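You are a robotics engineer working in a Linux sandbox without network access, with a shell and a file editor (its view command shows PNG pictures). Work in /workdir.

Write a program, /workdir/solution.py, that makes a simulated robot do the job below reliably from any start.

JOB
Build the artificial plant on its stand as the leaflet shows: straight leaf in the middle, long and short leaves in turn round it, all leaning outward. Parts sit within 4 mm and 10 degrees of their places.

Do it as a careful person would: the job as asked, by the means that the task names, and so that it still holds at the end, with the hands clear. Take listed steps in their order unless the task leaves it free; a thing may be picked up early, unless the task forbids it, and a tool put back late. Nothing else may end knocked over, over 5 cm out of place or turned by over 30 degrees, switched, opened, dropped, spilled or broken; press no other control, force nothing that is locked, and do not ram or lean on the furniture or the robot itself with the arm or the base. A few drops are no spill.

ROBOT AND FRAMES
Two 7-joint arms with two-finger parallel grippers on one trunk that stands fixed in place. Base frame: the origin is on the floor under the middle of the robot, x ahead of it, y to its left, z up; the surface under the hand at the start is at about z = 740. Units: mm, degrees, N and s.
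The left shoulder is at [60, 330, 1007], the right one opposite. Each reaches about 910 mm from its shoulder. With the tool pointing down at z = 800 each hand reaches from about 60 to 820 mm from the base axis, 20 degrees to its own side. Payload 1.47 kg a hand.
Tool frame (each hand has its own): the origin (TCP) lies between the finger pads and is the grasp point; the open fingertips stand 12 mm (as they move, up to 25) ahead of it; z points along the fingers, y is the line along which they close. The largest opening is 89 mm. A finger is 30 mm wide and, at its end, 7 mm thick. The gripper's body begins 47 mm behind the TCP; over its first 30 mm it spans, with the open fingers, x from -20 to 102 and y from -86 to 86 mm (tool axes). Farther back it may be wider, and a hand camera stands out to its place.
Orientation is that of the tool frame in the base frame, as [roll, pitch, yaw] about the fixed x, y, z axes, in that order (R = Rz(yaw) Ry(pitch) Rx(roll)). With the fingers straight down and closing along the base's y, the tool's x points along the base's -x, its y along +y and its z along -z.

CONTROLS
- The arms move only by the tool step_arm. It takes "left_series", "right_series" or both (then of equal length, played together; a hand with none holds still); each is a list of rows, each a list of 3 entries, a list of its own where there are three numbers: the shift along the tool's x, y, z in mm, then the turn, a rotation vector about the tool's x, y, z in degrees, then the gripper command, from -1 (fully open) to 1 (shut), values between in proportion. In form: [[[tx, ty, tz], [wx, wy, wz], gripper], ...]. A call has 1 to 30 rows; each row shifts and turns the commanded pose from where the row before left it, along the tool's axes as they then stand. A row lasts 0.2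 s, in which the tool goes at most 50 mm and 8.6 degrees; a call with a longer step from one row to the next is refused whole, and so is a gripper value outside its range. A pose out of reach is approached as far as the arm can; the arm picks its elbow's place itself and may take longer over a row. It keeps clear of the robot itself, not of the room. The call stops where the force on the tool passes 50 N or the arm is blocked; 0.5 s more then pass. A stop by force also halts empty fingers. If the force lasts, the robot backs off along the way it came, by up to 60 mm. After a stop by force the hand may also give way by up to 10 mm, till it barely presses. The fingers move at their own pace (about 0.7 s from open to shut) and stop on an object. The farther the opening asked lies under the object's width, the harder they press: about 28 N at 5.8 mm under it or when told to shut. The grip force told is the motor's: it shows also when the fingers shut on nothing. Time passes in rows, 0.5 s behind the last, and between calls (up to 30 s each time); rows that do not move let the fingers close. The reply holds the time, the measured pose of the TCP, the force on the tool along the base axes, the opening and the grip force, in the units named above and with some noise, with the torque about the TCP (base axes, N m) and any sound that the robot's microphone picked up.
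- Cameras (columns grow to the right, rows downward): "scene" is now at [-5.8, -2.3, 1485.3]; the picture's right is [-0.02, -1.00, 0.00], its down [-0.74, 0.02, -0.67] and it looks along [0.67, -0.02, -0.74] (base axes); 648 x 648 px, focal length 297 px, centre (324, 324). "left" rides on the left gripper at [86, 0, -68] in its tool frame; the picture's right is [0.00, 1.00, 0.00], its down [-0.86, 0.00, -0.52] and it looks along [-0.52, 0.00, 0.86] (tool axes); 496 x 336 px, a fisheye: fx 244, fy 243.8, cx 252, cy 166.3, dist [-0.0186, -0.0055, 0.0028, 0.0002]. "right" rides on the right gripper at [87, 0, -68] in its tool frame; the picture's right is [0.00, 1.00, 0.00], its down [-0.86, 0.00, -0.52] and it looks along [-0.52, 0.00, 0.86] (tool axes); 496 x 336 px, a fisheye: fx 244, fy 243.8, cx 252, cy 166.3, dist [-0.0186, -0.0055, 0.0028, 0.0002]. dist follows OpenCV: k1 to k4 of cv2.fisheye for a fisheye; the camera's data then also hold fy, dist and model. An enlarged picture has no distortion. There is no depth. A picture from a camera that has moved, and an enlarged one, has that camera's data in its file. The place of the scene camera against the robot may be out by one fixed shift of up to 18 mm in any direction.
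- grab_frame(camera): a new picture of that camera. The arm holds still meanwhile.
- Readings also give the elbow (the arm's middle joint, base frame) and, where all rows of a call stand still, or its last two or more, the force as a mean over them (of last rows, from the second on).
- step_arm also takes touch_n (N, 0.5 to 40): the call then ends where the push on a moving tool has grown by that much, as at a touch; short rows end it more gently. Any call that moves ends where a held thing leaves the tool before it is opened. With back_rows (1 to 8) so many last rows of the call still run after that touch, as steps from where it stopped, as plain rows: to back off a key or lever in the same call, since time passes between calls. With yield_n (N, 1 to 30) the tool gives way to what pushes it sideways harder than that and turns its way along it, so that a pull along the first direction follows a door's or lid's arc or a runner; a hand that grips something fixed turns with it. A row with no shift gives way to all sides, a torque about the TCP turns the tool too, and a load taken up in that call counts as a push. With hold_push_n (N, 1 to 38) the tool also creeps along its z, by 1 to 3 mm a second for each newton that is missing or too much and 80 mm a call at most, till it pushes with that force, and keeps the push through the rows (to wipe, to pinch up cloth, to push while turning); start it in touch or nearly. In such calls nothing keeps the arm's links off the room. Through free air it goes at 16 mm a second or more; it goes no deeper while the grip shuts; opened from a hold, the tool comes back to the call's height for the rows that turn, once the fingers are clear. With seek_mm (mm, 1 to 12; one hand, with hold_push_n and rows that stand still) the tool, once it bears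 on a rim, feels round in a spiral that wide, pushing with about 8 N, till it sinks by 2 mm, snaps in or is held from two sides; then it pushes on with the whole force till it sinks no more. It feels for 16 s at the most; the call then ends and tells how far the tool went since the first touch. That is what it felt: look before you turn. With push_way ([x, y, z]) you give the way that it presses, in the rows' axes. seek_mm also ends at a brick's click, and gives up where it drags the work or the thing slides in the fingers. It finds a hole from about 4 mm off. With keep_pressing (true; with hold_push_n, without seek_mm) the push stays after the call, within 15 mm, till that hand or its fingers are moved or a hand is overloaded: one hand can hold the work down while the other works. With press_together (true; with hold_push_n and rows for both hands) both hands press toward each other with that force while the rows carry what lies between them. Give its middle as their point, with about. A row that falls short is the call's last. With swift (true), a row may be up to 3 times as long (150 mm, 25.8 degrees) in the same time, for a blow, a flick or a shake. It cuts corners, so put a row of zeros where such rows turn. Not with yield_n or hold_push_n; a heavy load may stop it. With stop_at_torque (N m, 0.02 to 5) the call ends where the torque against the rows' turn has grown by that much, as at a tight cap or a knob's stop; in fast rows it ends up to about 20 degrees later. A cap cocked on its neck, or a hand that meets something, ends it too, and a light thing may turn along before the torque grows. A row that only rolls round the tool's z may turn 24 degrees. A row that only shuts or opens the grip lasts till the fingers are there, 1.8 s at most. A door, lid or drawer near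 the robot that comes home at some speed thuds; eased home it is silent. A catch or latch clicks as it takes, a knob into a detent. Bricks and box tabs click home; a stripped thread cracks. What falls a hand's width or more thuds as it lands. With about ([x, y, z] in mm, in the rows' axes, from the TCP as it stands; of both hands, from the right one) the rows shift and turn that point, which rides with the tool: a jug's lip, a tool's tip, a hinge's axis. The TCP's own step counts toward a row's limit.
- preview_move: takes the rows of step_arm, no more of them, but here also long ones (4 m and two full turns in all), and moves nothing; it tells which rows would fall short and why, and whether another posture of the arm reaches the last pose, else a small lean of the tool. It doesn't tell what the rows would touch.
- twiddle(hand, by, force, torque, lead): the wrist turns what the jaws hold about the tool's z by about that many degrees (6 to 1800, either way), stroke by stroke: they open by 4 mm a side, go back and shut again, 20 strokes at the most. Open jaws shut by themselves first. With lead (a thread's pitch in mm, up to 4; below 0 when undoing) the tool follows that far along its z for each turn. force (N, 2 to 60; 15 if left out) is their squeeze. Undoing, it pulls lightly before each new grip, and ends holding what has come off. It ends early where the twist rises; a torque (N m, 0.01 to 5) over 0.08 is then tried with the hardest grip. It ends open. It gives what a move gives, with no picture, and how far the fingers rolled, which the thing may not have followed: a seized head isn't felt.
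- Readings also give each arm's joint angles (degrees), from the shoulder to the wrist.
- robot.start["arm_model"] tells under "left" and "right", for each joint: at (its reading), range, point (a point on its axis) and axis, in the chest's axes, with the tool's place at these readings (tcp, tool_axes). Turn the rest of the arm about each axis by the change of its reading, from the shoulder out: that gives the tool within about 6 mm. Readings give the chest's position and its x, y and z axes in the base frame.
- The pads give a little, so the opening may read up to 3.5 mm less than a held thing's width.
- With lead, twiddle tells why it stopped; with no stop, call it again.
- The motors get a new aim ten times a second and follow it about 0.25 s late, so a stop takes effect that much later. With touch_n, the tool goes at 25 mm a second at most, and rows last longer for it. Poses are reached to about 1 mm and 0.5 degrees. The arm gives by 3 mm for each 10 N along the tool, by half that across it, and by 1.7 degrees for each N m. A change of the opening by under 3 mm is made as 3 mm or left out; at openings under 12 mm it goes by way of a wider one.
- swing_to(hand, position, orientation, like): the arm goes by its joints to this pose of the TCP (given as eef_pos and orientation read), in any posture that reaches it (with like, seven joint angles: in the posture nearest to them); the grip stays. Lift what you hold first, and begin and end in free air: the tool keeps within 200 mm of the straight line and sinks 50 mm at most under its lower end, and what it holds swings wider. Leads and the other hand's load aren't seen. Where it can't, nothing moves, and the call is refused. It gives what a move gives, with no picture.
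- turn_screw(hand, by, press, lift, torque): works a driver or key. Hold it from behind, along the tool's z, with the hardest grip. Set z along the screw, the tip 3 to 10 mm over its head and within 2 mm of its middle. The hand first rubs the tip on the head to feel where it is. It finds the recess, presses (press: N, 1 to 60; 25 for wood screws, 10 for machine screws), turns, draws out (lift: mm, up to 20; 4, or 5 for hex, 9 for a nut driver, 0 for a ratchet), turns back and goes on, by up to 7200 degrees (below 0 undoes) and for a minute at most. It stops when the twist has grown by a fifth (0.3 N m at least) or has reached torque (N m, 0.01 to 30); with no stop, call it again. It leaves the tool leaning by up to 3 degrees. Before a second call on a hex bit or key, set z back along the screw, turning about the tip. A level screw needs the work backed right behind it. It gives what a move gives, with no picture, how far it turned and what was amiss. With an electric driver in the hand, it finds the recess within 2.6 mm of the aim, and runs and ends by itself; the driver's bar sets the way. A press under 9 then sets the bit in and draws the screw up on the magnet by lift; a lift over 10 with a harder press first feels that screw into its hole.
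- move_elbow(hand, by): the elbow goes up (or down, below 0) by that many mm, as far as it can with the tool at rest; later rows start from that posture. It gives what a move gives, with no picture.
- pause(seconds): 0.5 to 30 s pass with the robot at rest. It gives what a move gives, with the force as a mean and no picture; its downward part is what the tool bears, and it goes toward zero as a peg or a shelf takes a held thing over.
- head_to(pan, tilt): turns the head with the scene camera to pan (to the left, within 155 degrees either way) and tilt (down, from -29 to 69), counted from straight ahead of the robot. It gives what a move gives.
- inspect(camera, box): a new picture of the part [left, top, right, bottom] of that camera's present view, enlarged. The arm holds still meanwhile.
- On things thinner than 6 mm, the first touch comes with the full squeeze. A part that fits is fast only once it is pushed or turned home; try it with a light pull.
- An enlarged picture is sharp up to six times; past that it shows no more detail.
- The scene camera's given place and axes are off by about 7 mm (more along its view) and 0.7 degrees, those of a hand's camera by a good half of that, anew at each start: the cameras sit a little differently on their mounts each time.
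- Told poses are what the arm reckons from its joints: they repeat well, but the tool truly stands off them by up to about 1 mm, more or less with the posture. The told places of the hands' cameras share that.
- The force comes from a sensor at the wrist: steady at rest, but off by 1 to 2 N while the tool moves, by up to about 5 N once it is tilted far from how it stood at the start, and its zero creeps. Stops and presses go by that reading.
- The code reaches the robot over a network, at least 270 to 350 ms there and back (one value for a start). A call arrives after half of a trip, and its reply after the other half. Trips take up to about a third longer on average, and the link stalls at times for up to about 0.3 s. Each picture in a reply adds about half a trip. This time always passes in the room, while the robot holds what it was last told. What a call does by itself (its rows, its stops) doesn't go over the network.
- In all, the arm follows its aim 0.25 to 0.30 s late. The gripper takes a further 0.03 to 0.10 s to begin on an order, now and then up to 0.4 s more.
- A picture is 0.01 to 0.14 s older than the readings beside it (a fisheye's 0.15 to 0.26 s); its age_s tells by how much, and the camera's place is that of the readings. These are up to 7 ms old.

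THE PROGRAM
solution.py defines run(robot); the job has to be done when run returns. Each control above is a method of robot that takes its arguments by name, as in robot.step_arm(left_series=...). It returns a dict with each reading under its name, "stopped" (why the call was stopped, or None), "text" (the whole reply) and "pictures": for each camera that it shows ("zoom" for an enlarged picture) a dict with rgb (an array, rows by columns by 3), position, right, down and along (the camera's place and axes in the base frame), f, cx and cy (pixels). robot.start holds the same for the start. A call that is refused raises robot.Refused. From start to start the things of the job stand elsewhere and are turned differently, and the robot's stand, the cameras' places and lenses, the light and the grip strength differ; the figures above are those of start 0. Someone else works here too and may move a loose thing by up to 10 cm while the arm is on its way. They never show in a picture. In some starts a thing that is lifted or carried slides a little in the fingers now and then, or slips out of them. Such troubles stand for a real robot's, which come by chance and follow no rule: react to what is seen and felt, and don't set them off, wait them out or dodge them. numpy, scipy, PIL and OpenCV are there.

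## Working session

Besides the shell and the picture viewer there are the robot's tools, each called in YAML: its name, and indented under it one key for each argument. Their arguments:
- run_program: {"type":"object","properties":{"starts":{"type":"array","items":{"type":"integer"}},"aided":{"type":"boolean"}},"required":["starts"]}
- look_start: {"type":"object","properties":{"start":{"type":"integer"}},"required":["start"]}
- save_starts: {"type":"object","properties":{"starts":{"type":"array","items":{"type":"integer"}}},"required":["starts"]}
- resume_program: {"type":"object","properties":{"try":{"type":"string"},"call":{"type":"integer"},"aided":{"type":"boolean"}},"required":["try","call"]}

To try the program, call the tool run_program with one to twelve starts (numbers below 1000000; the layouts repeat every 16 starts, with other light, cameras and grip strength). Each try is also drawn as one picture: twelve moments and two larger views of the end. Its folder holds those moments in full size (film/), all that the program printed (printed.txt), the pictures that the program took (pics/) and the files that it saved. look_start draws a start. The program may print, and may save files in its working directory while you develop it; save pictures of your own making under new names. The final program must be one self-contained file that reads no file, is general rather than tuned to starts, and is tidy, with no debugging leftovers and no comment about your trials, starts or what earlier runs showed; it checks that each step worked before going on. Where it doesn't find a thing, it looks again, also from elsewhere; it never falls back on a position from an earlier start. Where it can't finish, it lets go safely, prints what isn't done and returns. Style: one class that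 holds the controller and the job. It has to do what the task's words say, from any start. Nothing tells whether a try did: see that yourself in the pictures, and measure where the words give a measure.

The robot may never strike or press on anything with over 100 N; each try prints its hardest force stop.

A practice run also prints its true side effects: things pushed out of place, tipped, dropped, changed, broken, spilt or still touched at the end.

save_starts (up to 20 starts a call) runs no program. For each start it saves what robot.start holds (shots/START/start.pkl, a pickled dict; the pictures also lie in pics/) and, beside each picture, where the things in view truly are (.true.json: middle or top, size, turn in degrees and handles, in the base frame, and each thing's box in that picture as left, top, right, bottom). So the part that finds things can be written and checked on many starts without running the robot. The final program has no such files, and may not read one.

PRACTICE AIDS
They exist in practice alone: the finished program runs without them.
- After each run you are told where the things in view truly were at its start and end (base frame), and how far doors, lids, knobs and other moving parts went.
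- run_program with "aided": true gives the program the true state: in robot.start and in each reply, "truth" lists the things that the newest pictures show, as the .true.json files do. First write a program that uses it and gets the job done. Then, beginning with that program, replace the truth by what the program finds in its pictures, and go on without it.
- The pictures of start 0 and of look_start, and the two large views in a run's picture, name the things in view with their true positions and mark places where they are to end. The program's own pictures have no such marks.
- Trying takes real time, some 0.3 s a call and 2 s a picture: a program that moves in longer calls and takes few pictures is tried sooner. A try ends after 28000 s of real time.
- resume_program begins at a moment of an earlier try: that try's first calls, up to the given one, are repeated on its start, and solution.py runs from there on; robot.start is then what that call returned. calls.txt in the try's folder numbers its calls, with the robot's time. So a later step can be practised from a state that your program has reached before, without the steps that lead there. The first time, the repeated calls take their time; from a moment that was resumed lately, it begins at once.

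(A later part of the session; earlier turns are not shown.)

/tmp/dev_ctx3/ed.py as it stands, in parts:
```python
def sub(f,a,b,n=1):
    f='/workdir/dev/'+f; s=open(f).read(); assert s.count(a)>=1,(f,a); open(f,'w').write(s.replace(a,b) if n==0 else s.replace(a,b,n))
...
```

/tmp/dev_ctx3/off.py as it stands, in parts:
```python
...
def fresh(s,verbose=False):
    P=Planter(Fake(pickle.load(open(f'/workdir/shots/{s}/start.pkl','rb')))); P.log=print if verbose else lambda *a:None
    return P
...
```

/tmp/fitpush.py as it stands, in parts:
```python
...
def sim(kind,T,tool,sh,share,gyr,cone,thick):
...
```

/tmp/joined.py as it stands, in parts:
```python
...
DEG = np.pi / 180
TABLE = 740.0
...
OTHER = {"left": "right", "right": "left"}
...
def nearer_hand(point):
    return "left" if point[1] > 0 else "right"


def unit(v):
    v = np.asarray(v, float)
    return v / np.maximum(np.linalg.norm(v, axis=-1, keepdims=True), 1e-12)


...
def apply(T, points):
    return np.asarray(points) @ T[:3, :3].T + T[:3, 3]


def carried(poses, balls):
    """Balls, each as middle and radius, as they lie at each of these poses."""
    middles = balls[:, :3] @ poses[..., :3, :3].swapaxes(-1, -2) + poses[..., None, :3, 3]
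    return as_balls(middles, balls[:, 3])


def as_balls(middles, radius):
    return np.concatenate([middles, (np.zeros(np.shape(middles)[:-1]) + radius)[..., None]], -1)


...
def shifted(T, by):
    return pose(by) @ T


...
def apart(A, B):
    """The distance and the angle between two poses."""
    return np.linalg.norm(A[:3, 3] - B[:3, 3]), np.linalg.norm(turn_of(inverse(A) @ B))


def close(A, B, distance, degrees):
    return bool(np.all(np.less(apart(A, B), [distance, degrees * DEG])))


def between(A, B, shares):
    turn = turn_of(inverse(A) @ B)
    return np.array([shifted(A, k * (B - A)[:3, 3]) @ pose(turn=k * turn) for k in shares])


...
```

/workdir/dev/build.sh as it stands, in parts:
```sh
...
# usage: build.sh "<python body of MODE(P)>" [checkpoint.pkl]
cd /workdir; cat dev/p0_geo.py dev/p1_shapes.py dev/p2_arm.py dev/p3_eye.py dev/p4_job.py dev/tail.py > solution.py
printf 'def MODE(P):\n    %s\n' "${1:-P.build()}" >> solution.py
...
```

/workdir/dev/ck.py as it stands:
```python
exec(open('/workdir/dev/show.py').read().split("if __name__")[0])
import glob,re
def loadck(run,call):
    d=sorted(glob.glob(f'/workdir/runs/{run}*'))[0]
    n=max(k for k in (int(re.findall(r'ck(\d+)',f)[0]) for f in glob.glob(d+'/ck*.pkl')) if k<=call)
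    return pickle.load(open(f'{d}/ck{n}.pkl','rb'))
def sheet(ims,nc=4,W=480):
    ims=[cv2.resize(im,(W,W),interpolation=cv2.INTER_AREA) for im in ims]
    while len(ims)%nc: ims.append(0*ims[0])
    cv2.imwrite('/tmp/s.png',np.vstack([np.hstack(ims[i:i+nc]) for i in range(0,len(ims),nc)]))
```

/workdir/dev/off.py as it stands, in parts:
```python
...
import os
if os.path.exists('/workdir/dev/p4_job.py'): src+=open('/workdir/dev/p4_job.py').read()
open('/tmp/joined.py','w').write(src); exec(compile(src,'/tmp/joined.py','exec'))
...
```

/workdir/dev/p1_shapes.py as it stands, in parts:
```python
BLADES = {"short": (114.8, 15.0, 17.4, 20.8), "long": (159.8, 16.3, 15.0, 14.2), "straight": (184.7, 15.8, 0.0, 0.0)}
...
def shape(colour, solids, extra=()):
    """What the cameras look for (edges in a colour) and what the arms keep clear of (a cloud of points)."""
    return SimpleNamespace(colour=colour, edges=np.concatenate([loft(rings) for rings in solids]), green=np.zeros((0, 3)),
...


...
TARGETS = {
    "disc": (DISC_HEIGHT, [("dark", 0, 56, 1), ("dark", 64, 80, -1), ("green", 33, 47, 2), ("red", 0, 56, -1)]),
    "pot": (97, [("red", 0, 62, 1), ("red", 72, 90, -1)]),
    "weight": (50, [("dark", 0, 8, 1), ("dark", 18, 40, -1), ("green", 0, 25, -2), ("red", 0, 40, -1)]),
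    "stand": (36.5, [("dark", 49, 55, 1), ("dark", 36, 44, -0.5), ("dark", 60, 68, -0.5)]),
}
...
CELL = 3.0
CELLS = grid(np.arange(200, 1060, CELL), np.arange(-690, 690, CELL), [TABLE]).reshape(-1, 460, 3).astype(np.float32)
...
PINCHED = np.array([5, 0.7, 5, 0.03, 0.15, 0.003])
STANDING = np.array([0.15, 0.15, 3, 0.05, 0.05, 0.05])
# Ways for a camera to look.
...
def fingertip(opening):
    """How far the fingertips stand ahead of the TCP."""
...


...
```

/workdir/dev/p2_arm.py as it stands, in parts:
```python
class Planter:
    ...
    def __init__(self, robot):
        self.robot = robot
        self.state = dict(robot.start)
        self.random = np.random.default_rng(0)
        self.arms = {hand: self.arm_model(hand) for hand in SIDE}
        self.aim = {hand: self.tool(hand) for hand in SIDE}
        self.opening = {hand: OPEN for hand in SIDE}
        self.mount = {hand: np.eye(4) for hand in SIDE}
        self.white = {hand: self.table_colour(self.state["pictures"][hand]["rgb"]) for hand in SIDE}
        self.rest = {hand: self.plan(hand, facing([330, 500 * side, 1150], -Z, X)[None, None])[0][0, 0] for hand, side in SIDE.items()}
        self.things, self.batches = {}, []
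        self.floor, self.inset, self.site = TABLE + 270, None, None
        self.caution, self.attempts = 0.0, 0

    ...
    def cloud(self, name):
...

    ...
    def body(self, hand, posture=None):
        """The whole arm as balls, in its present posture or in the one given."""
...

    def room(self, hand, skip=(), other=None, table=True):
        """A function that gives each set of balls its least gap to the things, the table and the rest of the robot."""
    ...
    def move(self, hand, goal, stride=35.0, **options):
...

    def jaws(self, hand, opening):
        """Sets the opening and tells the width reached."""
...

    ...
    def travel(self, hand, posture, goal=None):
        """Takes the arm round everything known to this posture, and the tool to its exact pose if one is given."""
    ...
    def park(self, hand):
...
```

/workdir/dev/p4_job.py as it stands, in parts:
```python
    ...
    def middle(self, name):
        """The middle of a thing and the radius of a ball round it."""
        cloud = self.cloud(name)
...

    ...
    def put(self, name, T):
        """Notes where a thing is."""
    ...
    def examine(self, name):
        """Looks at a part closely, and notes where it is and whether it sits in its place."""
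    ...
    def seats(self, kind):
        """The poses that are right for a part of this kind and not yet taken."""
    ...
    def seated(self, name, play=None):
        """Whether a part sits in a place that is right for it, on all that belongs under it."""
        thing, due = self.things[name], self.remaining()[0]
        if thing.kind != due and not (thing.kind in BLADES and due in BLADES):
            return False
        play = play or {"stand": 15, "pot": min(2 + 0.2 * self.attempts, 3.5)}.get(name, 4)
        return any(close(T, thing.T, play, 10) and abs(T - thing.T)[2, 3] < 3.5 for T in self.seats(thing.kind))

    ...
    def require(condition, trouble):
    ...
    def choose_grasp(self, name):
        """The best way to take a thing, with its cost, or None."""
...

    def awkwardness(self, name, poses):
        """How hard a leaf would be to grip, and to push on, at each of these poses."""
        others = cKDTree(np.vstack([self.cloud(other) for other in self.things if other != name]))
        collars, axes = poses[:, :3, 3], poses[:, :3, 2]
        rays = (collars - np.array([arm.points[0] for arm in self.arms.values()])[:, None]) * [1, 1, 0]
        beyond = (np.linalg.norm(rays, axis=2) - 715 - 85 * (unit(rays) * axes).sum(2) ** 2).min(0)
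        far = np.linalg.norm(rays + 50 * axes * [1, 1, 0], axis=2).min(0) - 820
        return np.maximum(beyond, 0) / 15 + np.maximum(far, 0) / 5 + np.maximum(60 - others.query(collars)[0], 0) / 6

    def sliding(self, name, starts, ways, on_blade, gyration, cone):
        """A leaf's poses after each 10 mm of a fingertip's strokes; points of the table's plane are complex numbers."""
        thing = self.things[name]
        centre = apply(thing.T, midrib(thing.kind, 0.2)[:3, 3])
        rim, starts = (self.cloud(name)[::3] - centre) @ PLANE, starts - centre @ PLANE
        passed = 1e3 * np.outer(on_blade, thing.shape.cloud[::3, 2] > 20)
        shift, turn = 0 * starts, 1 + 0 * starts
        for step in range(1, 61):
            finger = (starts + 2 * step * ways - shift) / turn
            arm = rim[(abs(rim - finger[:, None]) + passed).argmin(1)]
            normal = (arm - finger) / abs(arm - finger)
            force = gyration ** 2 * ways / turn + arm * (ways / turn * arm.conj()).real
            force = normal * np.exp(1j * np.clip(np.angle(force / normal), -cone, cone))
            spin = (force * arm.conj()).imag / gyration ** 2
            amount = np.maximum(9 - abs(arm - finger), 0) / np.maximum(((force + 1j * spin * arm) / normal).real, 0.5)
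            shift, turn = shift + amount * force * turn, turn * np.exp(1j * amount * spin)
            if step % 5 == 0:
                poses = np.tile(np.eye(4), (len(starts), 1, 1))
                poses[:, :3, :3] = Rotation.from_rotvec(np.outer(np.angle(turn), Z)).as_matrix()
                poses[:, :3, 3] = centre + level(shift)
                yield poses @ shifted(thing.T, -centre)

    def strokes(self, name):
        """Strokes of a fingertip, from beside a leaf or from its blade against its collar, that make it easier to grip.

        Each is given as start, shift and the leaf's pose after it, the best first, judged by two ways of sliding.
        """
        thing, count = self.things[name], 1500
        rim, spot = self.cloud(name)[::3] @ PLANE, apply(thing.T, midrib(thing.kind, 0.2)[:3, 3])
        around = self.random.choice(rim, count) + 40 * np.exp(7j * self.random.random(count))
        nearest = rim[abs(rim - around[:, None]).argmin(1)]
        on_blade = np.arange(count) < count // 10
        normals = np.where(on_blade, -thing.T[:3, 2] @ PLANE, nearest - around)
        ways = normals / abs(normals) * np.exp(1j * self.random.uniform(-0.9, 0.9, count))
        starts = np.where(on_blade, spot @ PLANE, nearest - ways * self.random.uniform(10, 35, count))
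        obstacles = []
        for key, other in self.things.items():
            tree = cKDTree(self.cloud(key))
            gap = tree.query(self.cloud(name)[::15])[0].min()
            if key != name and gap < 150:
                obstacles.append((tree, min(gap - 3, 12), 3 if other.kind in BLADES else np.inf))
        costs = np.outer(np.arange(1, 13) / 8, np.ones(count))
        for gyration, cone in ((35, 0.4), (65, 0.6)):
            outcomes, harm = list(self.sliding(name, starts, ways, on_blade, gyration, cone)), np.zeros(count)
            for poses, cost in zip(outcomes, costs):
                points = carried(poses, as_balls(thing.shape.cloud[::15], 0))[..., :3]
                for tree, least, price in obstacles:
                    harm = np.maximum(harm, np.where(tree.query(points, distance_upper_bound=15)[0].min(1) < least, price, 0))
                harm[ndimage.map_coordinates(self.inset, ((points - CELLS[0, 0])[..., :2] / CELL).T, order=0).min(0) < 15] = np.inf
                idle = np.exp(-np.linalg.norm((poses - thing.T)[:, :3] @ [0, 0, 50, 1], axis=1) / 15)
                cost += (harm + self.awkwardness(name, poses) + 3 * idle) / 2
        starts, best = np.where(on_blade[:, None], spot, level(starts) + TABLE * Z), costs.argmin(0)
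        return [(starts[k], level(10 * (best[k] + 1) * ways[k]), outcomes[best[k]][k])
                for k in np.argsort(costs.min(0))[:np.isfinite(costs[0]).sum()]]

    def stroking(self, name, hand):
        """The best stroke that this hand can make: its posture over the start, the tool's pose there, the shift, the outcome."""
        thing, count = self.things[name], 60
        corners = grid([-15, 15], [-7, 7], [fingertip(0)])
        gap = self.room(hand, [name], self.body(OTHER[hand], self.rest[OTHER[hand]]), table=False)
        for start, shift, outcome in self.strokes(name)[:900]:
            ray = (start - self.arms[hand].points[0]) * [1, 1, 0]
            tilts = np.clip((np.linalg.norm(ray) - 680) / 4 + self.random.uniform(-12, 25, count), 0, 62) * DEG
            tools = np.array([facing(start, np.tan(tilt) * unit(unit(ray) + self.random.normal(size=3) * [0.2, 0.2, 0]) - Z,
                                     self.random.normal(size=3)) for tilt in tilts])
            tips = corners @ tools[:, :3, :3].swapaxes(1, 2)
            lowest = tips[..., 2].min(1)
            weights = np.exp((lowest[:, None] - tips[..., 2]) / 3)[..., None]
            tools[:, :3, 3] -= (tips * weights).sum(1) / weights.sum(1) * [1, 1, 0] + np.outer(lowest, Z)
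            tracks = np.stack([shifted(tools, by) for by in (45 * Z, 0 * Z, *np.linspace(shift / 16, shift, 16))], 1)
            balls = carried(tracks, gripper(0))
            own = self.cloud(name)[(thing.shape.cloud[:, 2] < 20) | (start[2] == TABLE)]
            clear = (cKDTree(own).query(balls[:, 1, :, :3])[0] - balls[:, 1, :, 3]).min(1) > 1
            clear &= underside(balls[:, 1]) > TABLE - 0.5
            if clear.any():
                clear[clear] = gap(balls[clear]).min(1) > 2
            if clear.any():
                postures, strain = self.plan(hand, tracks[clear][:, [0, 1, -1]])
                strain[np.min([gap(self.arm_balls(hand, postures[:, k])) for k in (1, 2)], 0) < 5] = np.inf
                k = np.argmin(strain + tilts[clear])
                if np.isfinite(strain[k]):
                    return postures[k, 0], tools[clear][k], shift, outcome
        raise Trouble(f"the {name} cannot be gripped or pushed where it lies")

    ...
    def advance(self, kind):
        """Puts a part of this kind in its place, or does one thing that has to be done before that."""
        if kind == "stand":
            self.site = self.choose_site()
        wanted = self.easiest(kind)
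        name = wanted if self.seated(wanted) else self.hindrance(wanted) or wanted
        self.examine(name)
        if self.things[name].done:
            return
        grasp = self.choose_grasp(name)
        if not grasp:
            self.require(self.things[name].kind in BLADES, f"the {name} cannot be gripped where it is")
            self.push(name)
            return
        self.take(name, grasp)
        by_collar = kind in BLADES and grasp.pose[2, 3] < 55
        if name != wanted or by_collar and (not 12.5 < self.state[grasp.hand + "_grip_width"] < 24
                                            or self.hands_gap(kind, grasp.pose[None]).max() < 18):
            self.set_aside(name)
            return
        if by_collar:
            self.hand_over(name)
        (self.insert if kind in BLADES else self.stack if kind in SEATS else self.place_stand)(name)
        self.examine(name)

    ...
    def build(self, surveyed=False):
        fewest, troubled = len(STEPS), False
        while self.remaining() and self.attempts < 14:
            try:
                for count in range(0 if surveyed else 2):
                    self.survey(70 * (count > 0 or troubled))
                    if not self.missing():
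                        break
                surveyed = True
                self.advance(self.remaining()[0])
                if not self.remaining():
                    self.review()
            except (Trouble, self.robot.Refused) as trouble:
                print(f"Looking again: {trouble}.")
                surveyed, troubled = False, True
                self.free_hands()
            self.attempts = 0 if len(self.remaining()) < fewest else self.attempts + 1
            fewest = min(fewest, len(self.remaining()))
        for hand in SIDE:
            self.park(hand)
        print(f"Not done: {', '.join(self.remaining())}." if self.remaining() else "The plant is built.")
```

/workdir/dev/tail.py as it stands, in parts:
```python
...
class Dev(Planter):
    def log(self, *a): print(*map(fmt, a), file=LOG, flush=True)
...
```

View /tmp/s.png

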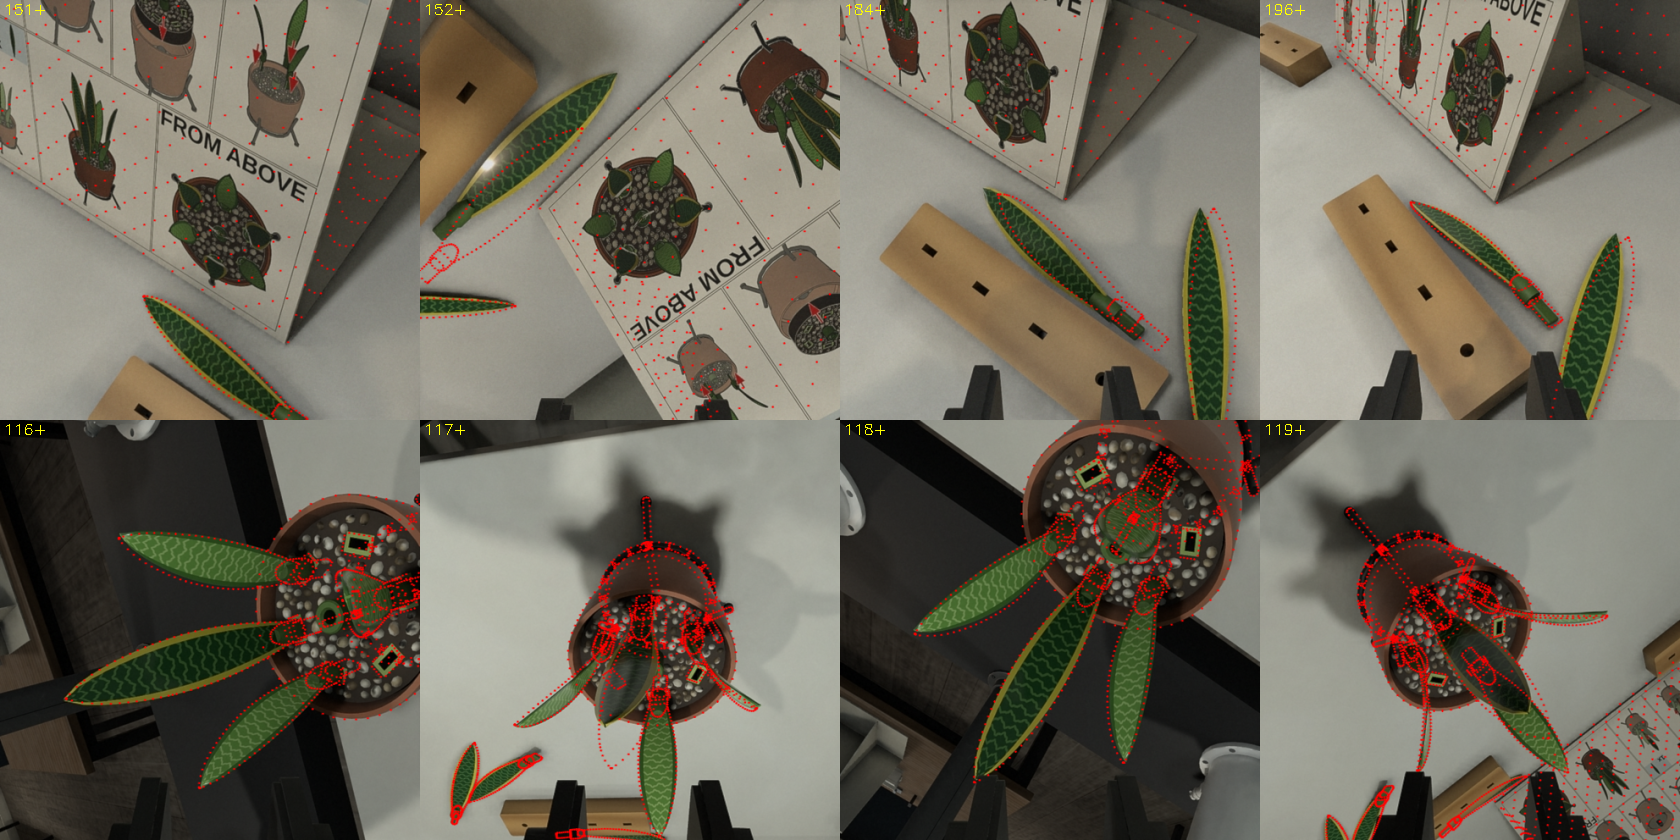

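```bash
cd /workdir; export OMP_NUM_THREADS=1 OPENBLAS_NUM_THREADS=1; cat > /tmp/e3.py <<'E'
exec(open('/workdir/dev/ed.py').read())
sub('p1_shapes.py','STANDING = np.array([0.15, 0.15, 3, 0.05, 0.05, 0.05])','STANDING = np.array([0.15, 0.15, 2, 0.05, 0.05, 0.01])')
sub('p4_job.py','''        return any(close(T, thing.T, play, 10) and abs(T - thing.T)[2, 3] < 3.5 for T in self.seats(thing.kind))''',
'''        height = 5 if thing.kind in BLADES else 3
        return any(np.hypot(*(T - thing.T)[:2, 3]) < play and abs(T - thing.T)[2, 3] < height and apart(T, thing.T)[1] < 10 * DEG
                   for T in self.seats(thing.kind))''')
put('p4_job.py','awkwardness','''
    def awkwardness(self, poses, obstacles):
        """How hard a leaf would be to grip, and to push on, at each of these poses."""
        collars, axes = poses[:, :3, 3], poses[:, :3, 2]
        rays = (collars - np.array([arm.points[0] for arm in self.arms.values()])[:, None]) * [1, 1, 0]
        beyond = (np.linalg.norm(rays, axis=2) - 715 - 85 * (unit(rays) * axes).sum(2) ** 2).min(0)
        far = np.linalg.norm(rays + 50 * axes * [1, 1, 0], axis=2).min(0) - 820
        space = np.min([tree.query(collars, distance_upper_bound=60)[0] for tree in obstacles.values()], 0)
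        tried = sum(np.exp(-np.linalg.norm((poses - T)[:, :3] @ [0, 0, 30, 1], axis=1) / 15) for T in self.ungripped)
        return np.maximum(beyond, 0) / 15 + np.maximum(far, 0) / 5 + np.maximum(60 - space, 0) / 6 + 3 * tried
''')
s=open('/workdir/dev/p4_job.py').read()
a=s.index('        obstacles = []\n'); b=s.index('        starts, best = np.where(on_blade')
s=s[:a]+'''        obstacles = {key: cKDTree(self.cloud(key)) for key in self.things if key not in skip}
        gaps = {key: tree.query(self.cloud(name)[::15])[0].min() for key, tree in obstacles.items()}
        costs = np.outer(np.arange(1, 17) / 10, np.ones(count))
        for gyration, cone in ((35, 0.4), (65, 0.6)):
            outcomes, harm = list(self.sliding(name, starts, ways, on_blade, gyration, cone)), np.zeros(count)
            for poses, cost in zip(outcomes, costs):
                points = carried(poses, as_balls(thing.shape.cloud[::15], 0))[..., :3]
                for key in (key for key in gaps if gaps[key] < 190):
                    meets = obstacles[key].query(points, distance_upper_bound=15)[0].min(1) < min(gaps[key] - 3, 12)
                    harm[meets] = np.maximum(harm[meets], 3 if self.things[key].kind in BLADES else np.inf)
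                harm[ndimage.map_coordinates(self.inset, ((points - CELLS[0, 0])[..., :2] / CELL).T, order=0).min(0) < 15] = np.inf
                cost += (harm + self.awkwardness(poses, obstacles)) / 2
'''+s[b:]
open('/workdir/dev/p4_job.py','w').write(s)
sub('p4_job.py','def strokes(self, name):','def strokes(self, name, skip):')
sub('p4_job.py','for step in range(1, 61):','for step in range(1, 81):')
sub('p4_job.py','''    def stroking(self, name, hand):
        """The best stroke that this hand can make: its posture over the start, the tool's pose there, the shift, the outcome."""
        thing, count = self.things[name], 60
''','''    def choose_stroke(self, name):
        """The best stroke on a leaf that the nearer hand can make, with the leaves that have to be taken out of its way."""
        thing, hand, count = self.things[name], nearer_hand(self.middle(name)[0]), 60
        self.ungripped.append(thing.T)
        movable = [key for key, other in self.things.items()
                   if other.kind in BLADES and self.middle(key)[0][2] < TABLE + 35 and self.choose_grasp(key)]
''')
sub('p4_job.py','''        gap = self.room(hand, [name], self.body(OTHER[hand], self.rest[OTHER[hand]]), table=False)
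        for start, shift, outcome in self.strokes(name)[:900]:''','''        gap = self.room(hand, [name, *movable], self.body(OTHER[hand], self.rest[OTHER[hand]]), table=False)
        for start, shift, outcome in self.strokes(name, [name, *movable])[:900]:''')
sub('p4_job.py','''                    return postures[k, 0], tools[clear][k], shift, outcome
''','''                    sliding = carried(between(thing.T, outcome, np.linspace(0, 1, 12)), as_balls(thing.shape.cloud[::15], 15))
                    swept = np.vstack([*sliding, *balls[clear][k]])
                    blockers = [key for key in movable if (cdist(self.cloud(key), swept[:, :3]) - swept[:, 3]).min() < 10]
                    return SimpleNamespace(hand=hand, posture=postures[k, 0], tool=tools[clear][k], shift=shift,
                                           outcome=outcome, blockers=blockers)
''')
put('p4_job.py','push','''
    def push(self, name, stroke):
        """Slides a leaf that cannot be gripped where it lies toward a place where it can."""
        hand, tool = stroke.hand, stroke.tool
        self.log("push", name, tool[:3, 3], stroke.shift, tool[:3, 2], (stroke.outcome - self.things[name].T)[:3, 3], np.degrees(stroke.posture))
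        self.park(OTHER[hand])
        self.jaws(hand, 0)
        self.require(self.travel(hand, stroke.posture, shifted(tool, 45 * Z)), f"the way to the {name} is blocked")
        self.move(hand, shifted(tool, 15 * Z), 10)
        self.move(hand, shifted(tool, -8 * Z), 1.2, touch_n=3)
        self.move(hand, shifted(self.aim[hand], stroke.shift), 3, touch_n=10, hold_push_n=3.5, push_way=(-tool[2, :3]).tolist())
        self.things[name].T = stroke.outcome
        self.move(hand, shifted(self.tool(hand), 45 * Z), 12)
        self.jaws(hand, 40)
''')
sub('p4_job.py','''            self.push(name)
            return
''','''            stroke = self.choose_stroke(name)
            if not stroke.blockers:
                self.push(name, stroke)
                return
            name = stroke.blockers[0]
            self.examine(name)
            grasp = self.choose_grasp(name)
            self.require(grasp, f"the {name} cannot be gripped where it is")
''')
sub('p2_arm.py','self.things, self.batches = {}, []','self.things, self.batches, self.ungripped = {}, [], []')
sub('tail.py','attempts = 0\n','attempts = 0; ungripped = []\n')
E
python /tmp/e3.py; cat > /tmp/t4.py <<'E'
exec(open('/workdir/dev/ck.py').read())
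exec(open('/tmp/fitpush.py').read().split("res=[]")[0].split("\n",1)[1])
run=sys.argv[1]
for seed in range(int(sys.argv[2])):
    P=fresh(int(run.split('start')[-1])%16); ck=loadck(run,int(sys.argv[3]) if len(sys.argv)>3 else 66); P.things,P.inset=ck['things'],ck['inset']; P.floor=TABLE; P.random=np.random.default_rng(seed)
    for k in TARGETS: P.things.pop(k,None)
    for n,t in list(P.things.items()):
        if n in P.things and t.kind in BLADES and not t.done and not P.choose_grasp(n):
            par=(P.random.uniform(.12,.3),P.random.uniform(35,75),P.random.uniform(.35,.8),9); o=[]; T0=t.T
            for k in range(7):
                t0=time.time(); g=P.choose_grasp(n)
                if g: o.append('grasp %.1f'%g.cost); break
                try: s=P.choose_stroke(n)
                except Trouble as e: o.append('STUCK'); break
                if s.blockers: o.append('remove '+s.blockers[0]); del P.things[s.blockers[0]]; continue
                t.T=sim(t.kind,t.T,s.tool,s.shift,*par); o.append(f"{apply(s.tool,fingertip(0)*Z)[:2].round()}+{s.shift[:2].round()}->{t.T[:2,3].round()}{t.T[:2,2]} {time.time()-t0:.0f}s")
            print(n,T0[:2,3].round(),T0[:2,2],*o,sep=' | ',flush=True); del P.things[n]
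E
timeout 280 python /tmp/t4.py 021_start34 3 400; timeout 280 python /tmp/t4.py 021_start32 2 140; dev/lg 021_start32 | grep "^rack \[\|^push\|^grasp [sl]" | cut -c1-120; dev/lg 021_start32 | grep "^rack again" | awk '$3>0.3' | cut -c12- | tr '\n' ';'
```

```text
long leaf 1 | [ 779. -285.] | [0. 1.] | remove straight leaf 1 | [ 786. -241.]+[   8. -160.]->[ 788. -442.][-0.1  1. ] 3s | grasp 3.1
long leaf 1 | [ 779. -285.] | [0. 1.] | remove straight leaf 1 | [ 785. -240.]+[  11. -160.]->[ 790. -440.][-0.  1.] 3s | grasp 8.1
long leaf 1 | [ 779. -285.] | [0. 1.] | remove straight leaf 1 | [ 785. -245.]+[  10. -160.]->[ 786. -432.][0.1 1. ] 3s | grasp 8.2
straight leaf 1 | [ 943. -426.] | [-0.5 -0.9] | remove long leaf 1 | [ 916. -546.]+[-72.  54.]->[ 940. -442.][-1.  -0.2] 37s | grasp 11.0
short leaf 3 | [922. 261.] | [-0.  -0.9] | [930. 225.]+[-49. 152.]->[870. 410.][ 0.1 -0.9] 9s | [903. 386.]+[-89. -10.]->[783. 385.][ 0.7 -0.6] 8s | grasp 1.0
straight leaf 1 | [ 943. -426.] | [-0.5 -0.9] | remove long leaf 1 | [ 884. -538.]+[-69.  40.]->[ 943. -426.][-0.5 -0.9] 13s | [ 922. -535.]+[-137.   30.]->[ 902. -441.][-1.  -0.3] 39s | grasp 3.1
short leaf 3 | [922. 261.] | [-0.  -0.9] | [927. 219.]+[-54. 151.]->[867. 412.][ 0.1 -0.9] 9s | [898. 420.]+[-85. -31.]->[788. 378.][ 0.6 -0.7] 9s | grasp 1.2
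rack [225. 63.] [ 773.8 -320. 740. ] 90.01 0.44
rack [171. 57.] [803.8 184.3 740. ] 90.07 0.32
grasp short leaf 2 right 0.68 29.00 [ 0.2 -0. -1. ] [ 39.3 26.1 0. 107.8 -11.4 38.7 50.4]
grasp stand right 0.33 24 [ 0. 0. -1.] [22.9 51. 0. 60.6 0. 68.5 23.2]
rack [225. 66.] [ 774. -321.8 740. ] 90.03 0.40
rack [ 58. 172.] [803.9 185.7 740. ] 90.17 0.38
grasp short leaf 3 left 0.55 29.00 [ 0.2 0. -1. ] [ 2.2 34.9 0. 94.5 -3.1 40.8 14. ]
grasp short leaf 2 right 1.31 29.00 [-0.1 -0.2 -1. ] [-16.3 -1.4 0. 144. -16. 38.7 103.6]
push short leaf 1 [914.3 238.4 772. ] [-42.3 112.3 -0. ] [ 0.7 -0.1 -0.7] [-42.3 109.2 0. ] [ 6.1 74.1 0. 43.8 4.4 19. 5
push short leaf 1 [915.6 271.4 765.5] [-21.8 55.9 -0. ] [ 0.7 -0.1 -0.7] [-26. 51.8 0. ] [ 4.1 73.2 0. 48. 11.3 13.4 55.
push short leaf 1 [920. 327.8 767.9] [-82.3 87.3 -0. ] [ 0.7 -0.1 -0.7] [-69.8 64.6 0. ] [ 0.5 73.9 0. 46.6 20.2 13.8 11
grasp short leaf 1 left 1.94 29.00 [ 0.2 -0. -1. ] [-8.2 58.1 0. 55.4 4.9 53.1 69.1]
grasp long leaf 1 right 0.60 29.00 [-0. 0. -1.] [-10. 43.3 0. 77.1 0.3 61.4 8.1]
grasp long leaf 2 right 1.12 29.00 [-0.1 -0.2 -1. ] [ 7.3 45.5 0. 73.2 -11.1 68.3 -53. ]
grasp long leaf 3 right 5.26 21.00 [ 0.3 0.5 -0.8] [ -10.2 37.2 0. 94.7 45.8 46.9 -104. ]
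push straight leaf 1 [ 891.8 -551.3 768.1] [-108.4 51.4 -0. ] [ 0.8 0.1 -0.6] [-33.1 -22.9 0. ] [-16.4 76.5 0. 39.4 48.1
push straight leaf 1 [ 916.2 -410.8 765.2] [ -57.6 -105.3 -0. ] [ 0.7 0.1 -0.7] [ -54.3 -103.2 0. ] [ -6. 75.7 0. 41.7 3
push straight leaf 1 [ 858.4 -549.3 767.4] [-119.2 14.1 -0. ] [ 0.7 -0.5 -0.6] [-110.4 -10.2 0. ] [-15. 64.6 0. 59.4 -82
push straight leaf 1 [ 901.1 -540. 766.5] [-66.5 60.7 -0. ] [ 0.7 -0.4 -0.6] [-64.7 60. 0. ] [-15.3 77.3 0. 41.5 -55.7 1
grasp straight leaf 1 right 3.05 29.00 [ 0.6 0.2 -0.7] [-13.2 58.9 0. 65.9 50.3 26. -70.7]
0.45 [ 2.2 -4.4 0. ] 0.05;0.42 [-2.2 4.5 0. ] 0.36;0.40 [ 1.3 -2.4 0. ] 0.28;0.32 [-1.1 -0.1 0. ] 0.19;0.37 [ 0.2 -0.1 0. ] 0.44;0.33 [-1.3 -0.3 0. ] 1.35;0.44 [-0.4 2.8 0. ] 0.41;0.52 [0.9 2.6 0. ] 1.46;0.35 [0.6 0.2 0. ] 0.12;0.43 [0.1 0.8 0. ] 0.82;0.39 [ 0. -0.2 0. ] 0.38;0.32 [-2.8 -5.3 0. ] 0.27;0.35 [-0.8 -0.4 0. ] 0.23;0.47 [0.6 0.1 0. ] 0.42;0.36 [0.3 0.3 0. ] 0.38;0.45 [-1.4 -0.6 0. ] 0.31;0.39 [0.9 0.2 0. ] 0.72;
```

```bash
cd /workdir; ls; ls dev; wc -l dev/p*.py dev/tail.py; cat dev/build.sh
```

```text
__pycache__
dev
pics
runs
shots
solution.py
start0
base.py
build.sh
ck.py
ed.py
kin.py
lg
off.py
p0_geo.py
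p1_shapes.py
p2_arm.py
p3_eye.py
p4_job.py
seg
shape.py
shape2.py
sheet.py
show.py
sum
tail.py
v.py
  145 dev/p0_geo.py
  214 dev/p1_shapes.py
  238 dev/p2_arm.py
  347 dev/p3_eye.py
  676 dev/p4_job.py
   66 dev/tail.py
 1686 total
#!/bin/bash
# usage: build.sh "<python body of MODE(P)>" [checkpoint.pkl]
cd /workdir; cat dev/p0_geo.py dev/p1_shapes.py dev/p2_arm.py dev/p3_eye.py dev/p4_job.py dev/tail.py > solution.py
printf 'def MODE(P):\n    %s\n' "${1:-P.build()}" >> solution.py
python - "$2" >> solution.py <<'F'
import sys,base64,zlib
print('CK = %r' % (base64.b64encode(zlib.compress(open(sys.argv[1],'rb').read())).decode() if sys.argv[1] else ''))
F
python -m py_compile solution.py && wc -l solution.py
```

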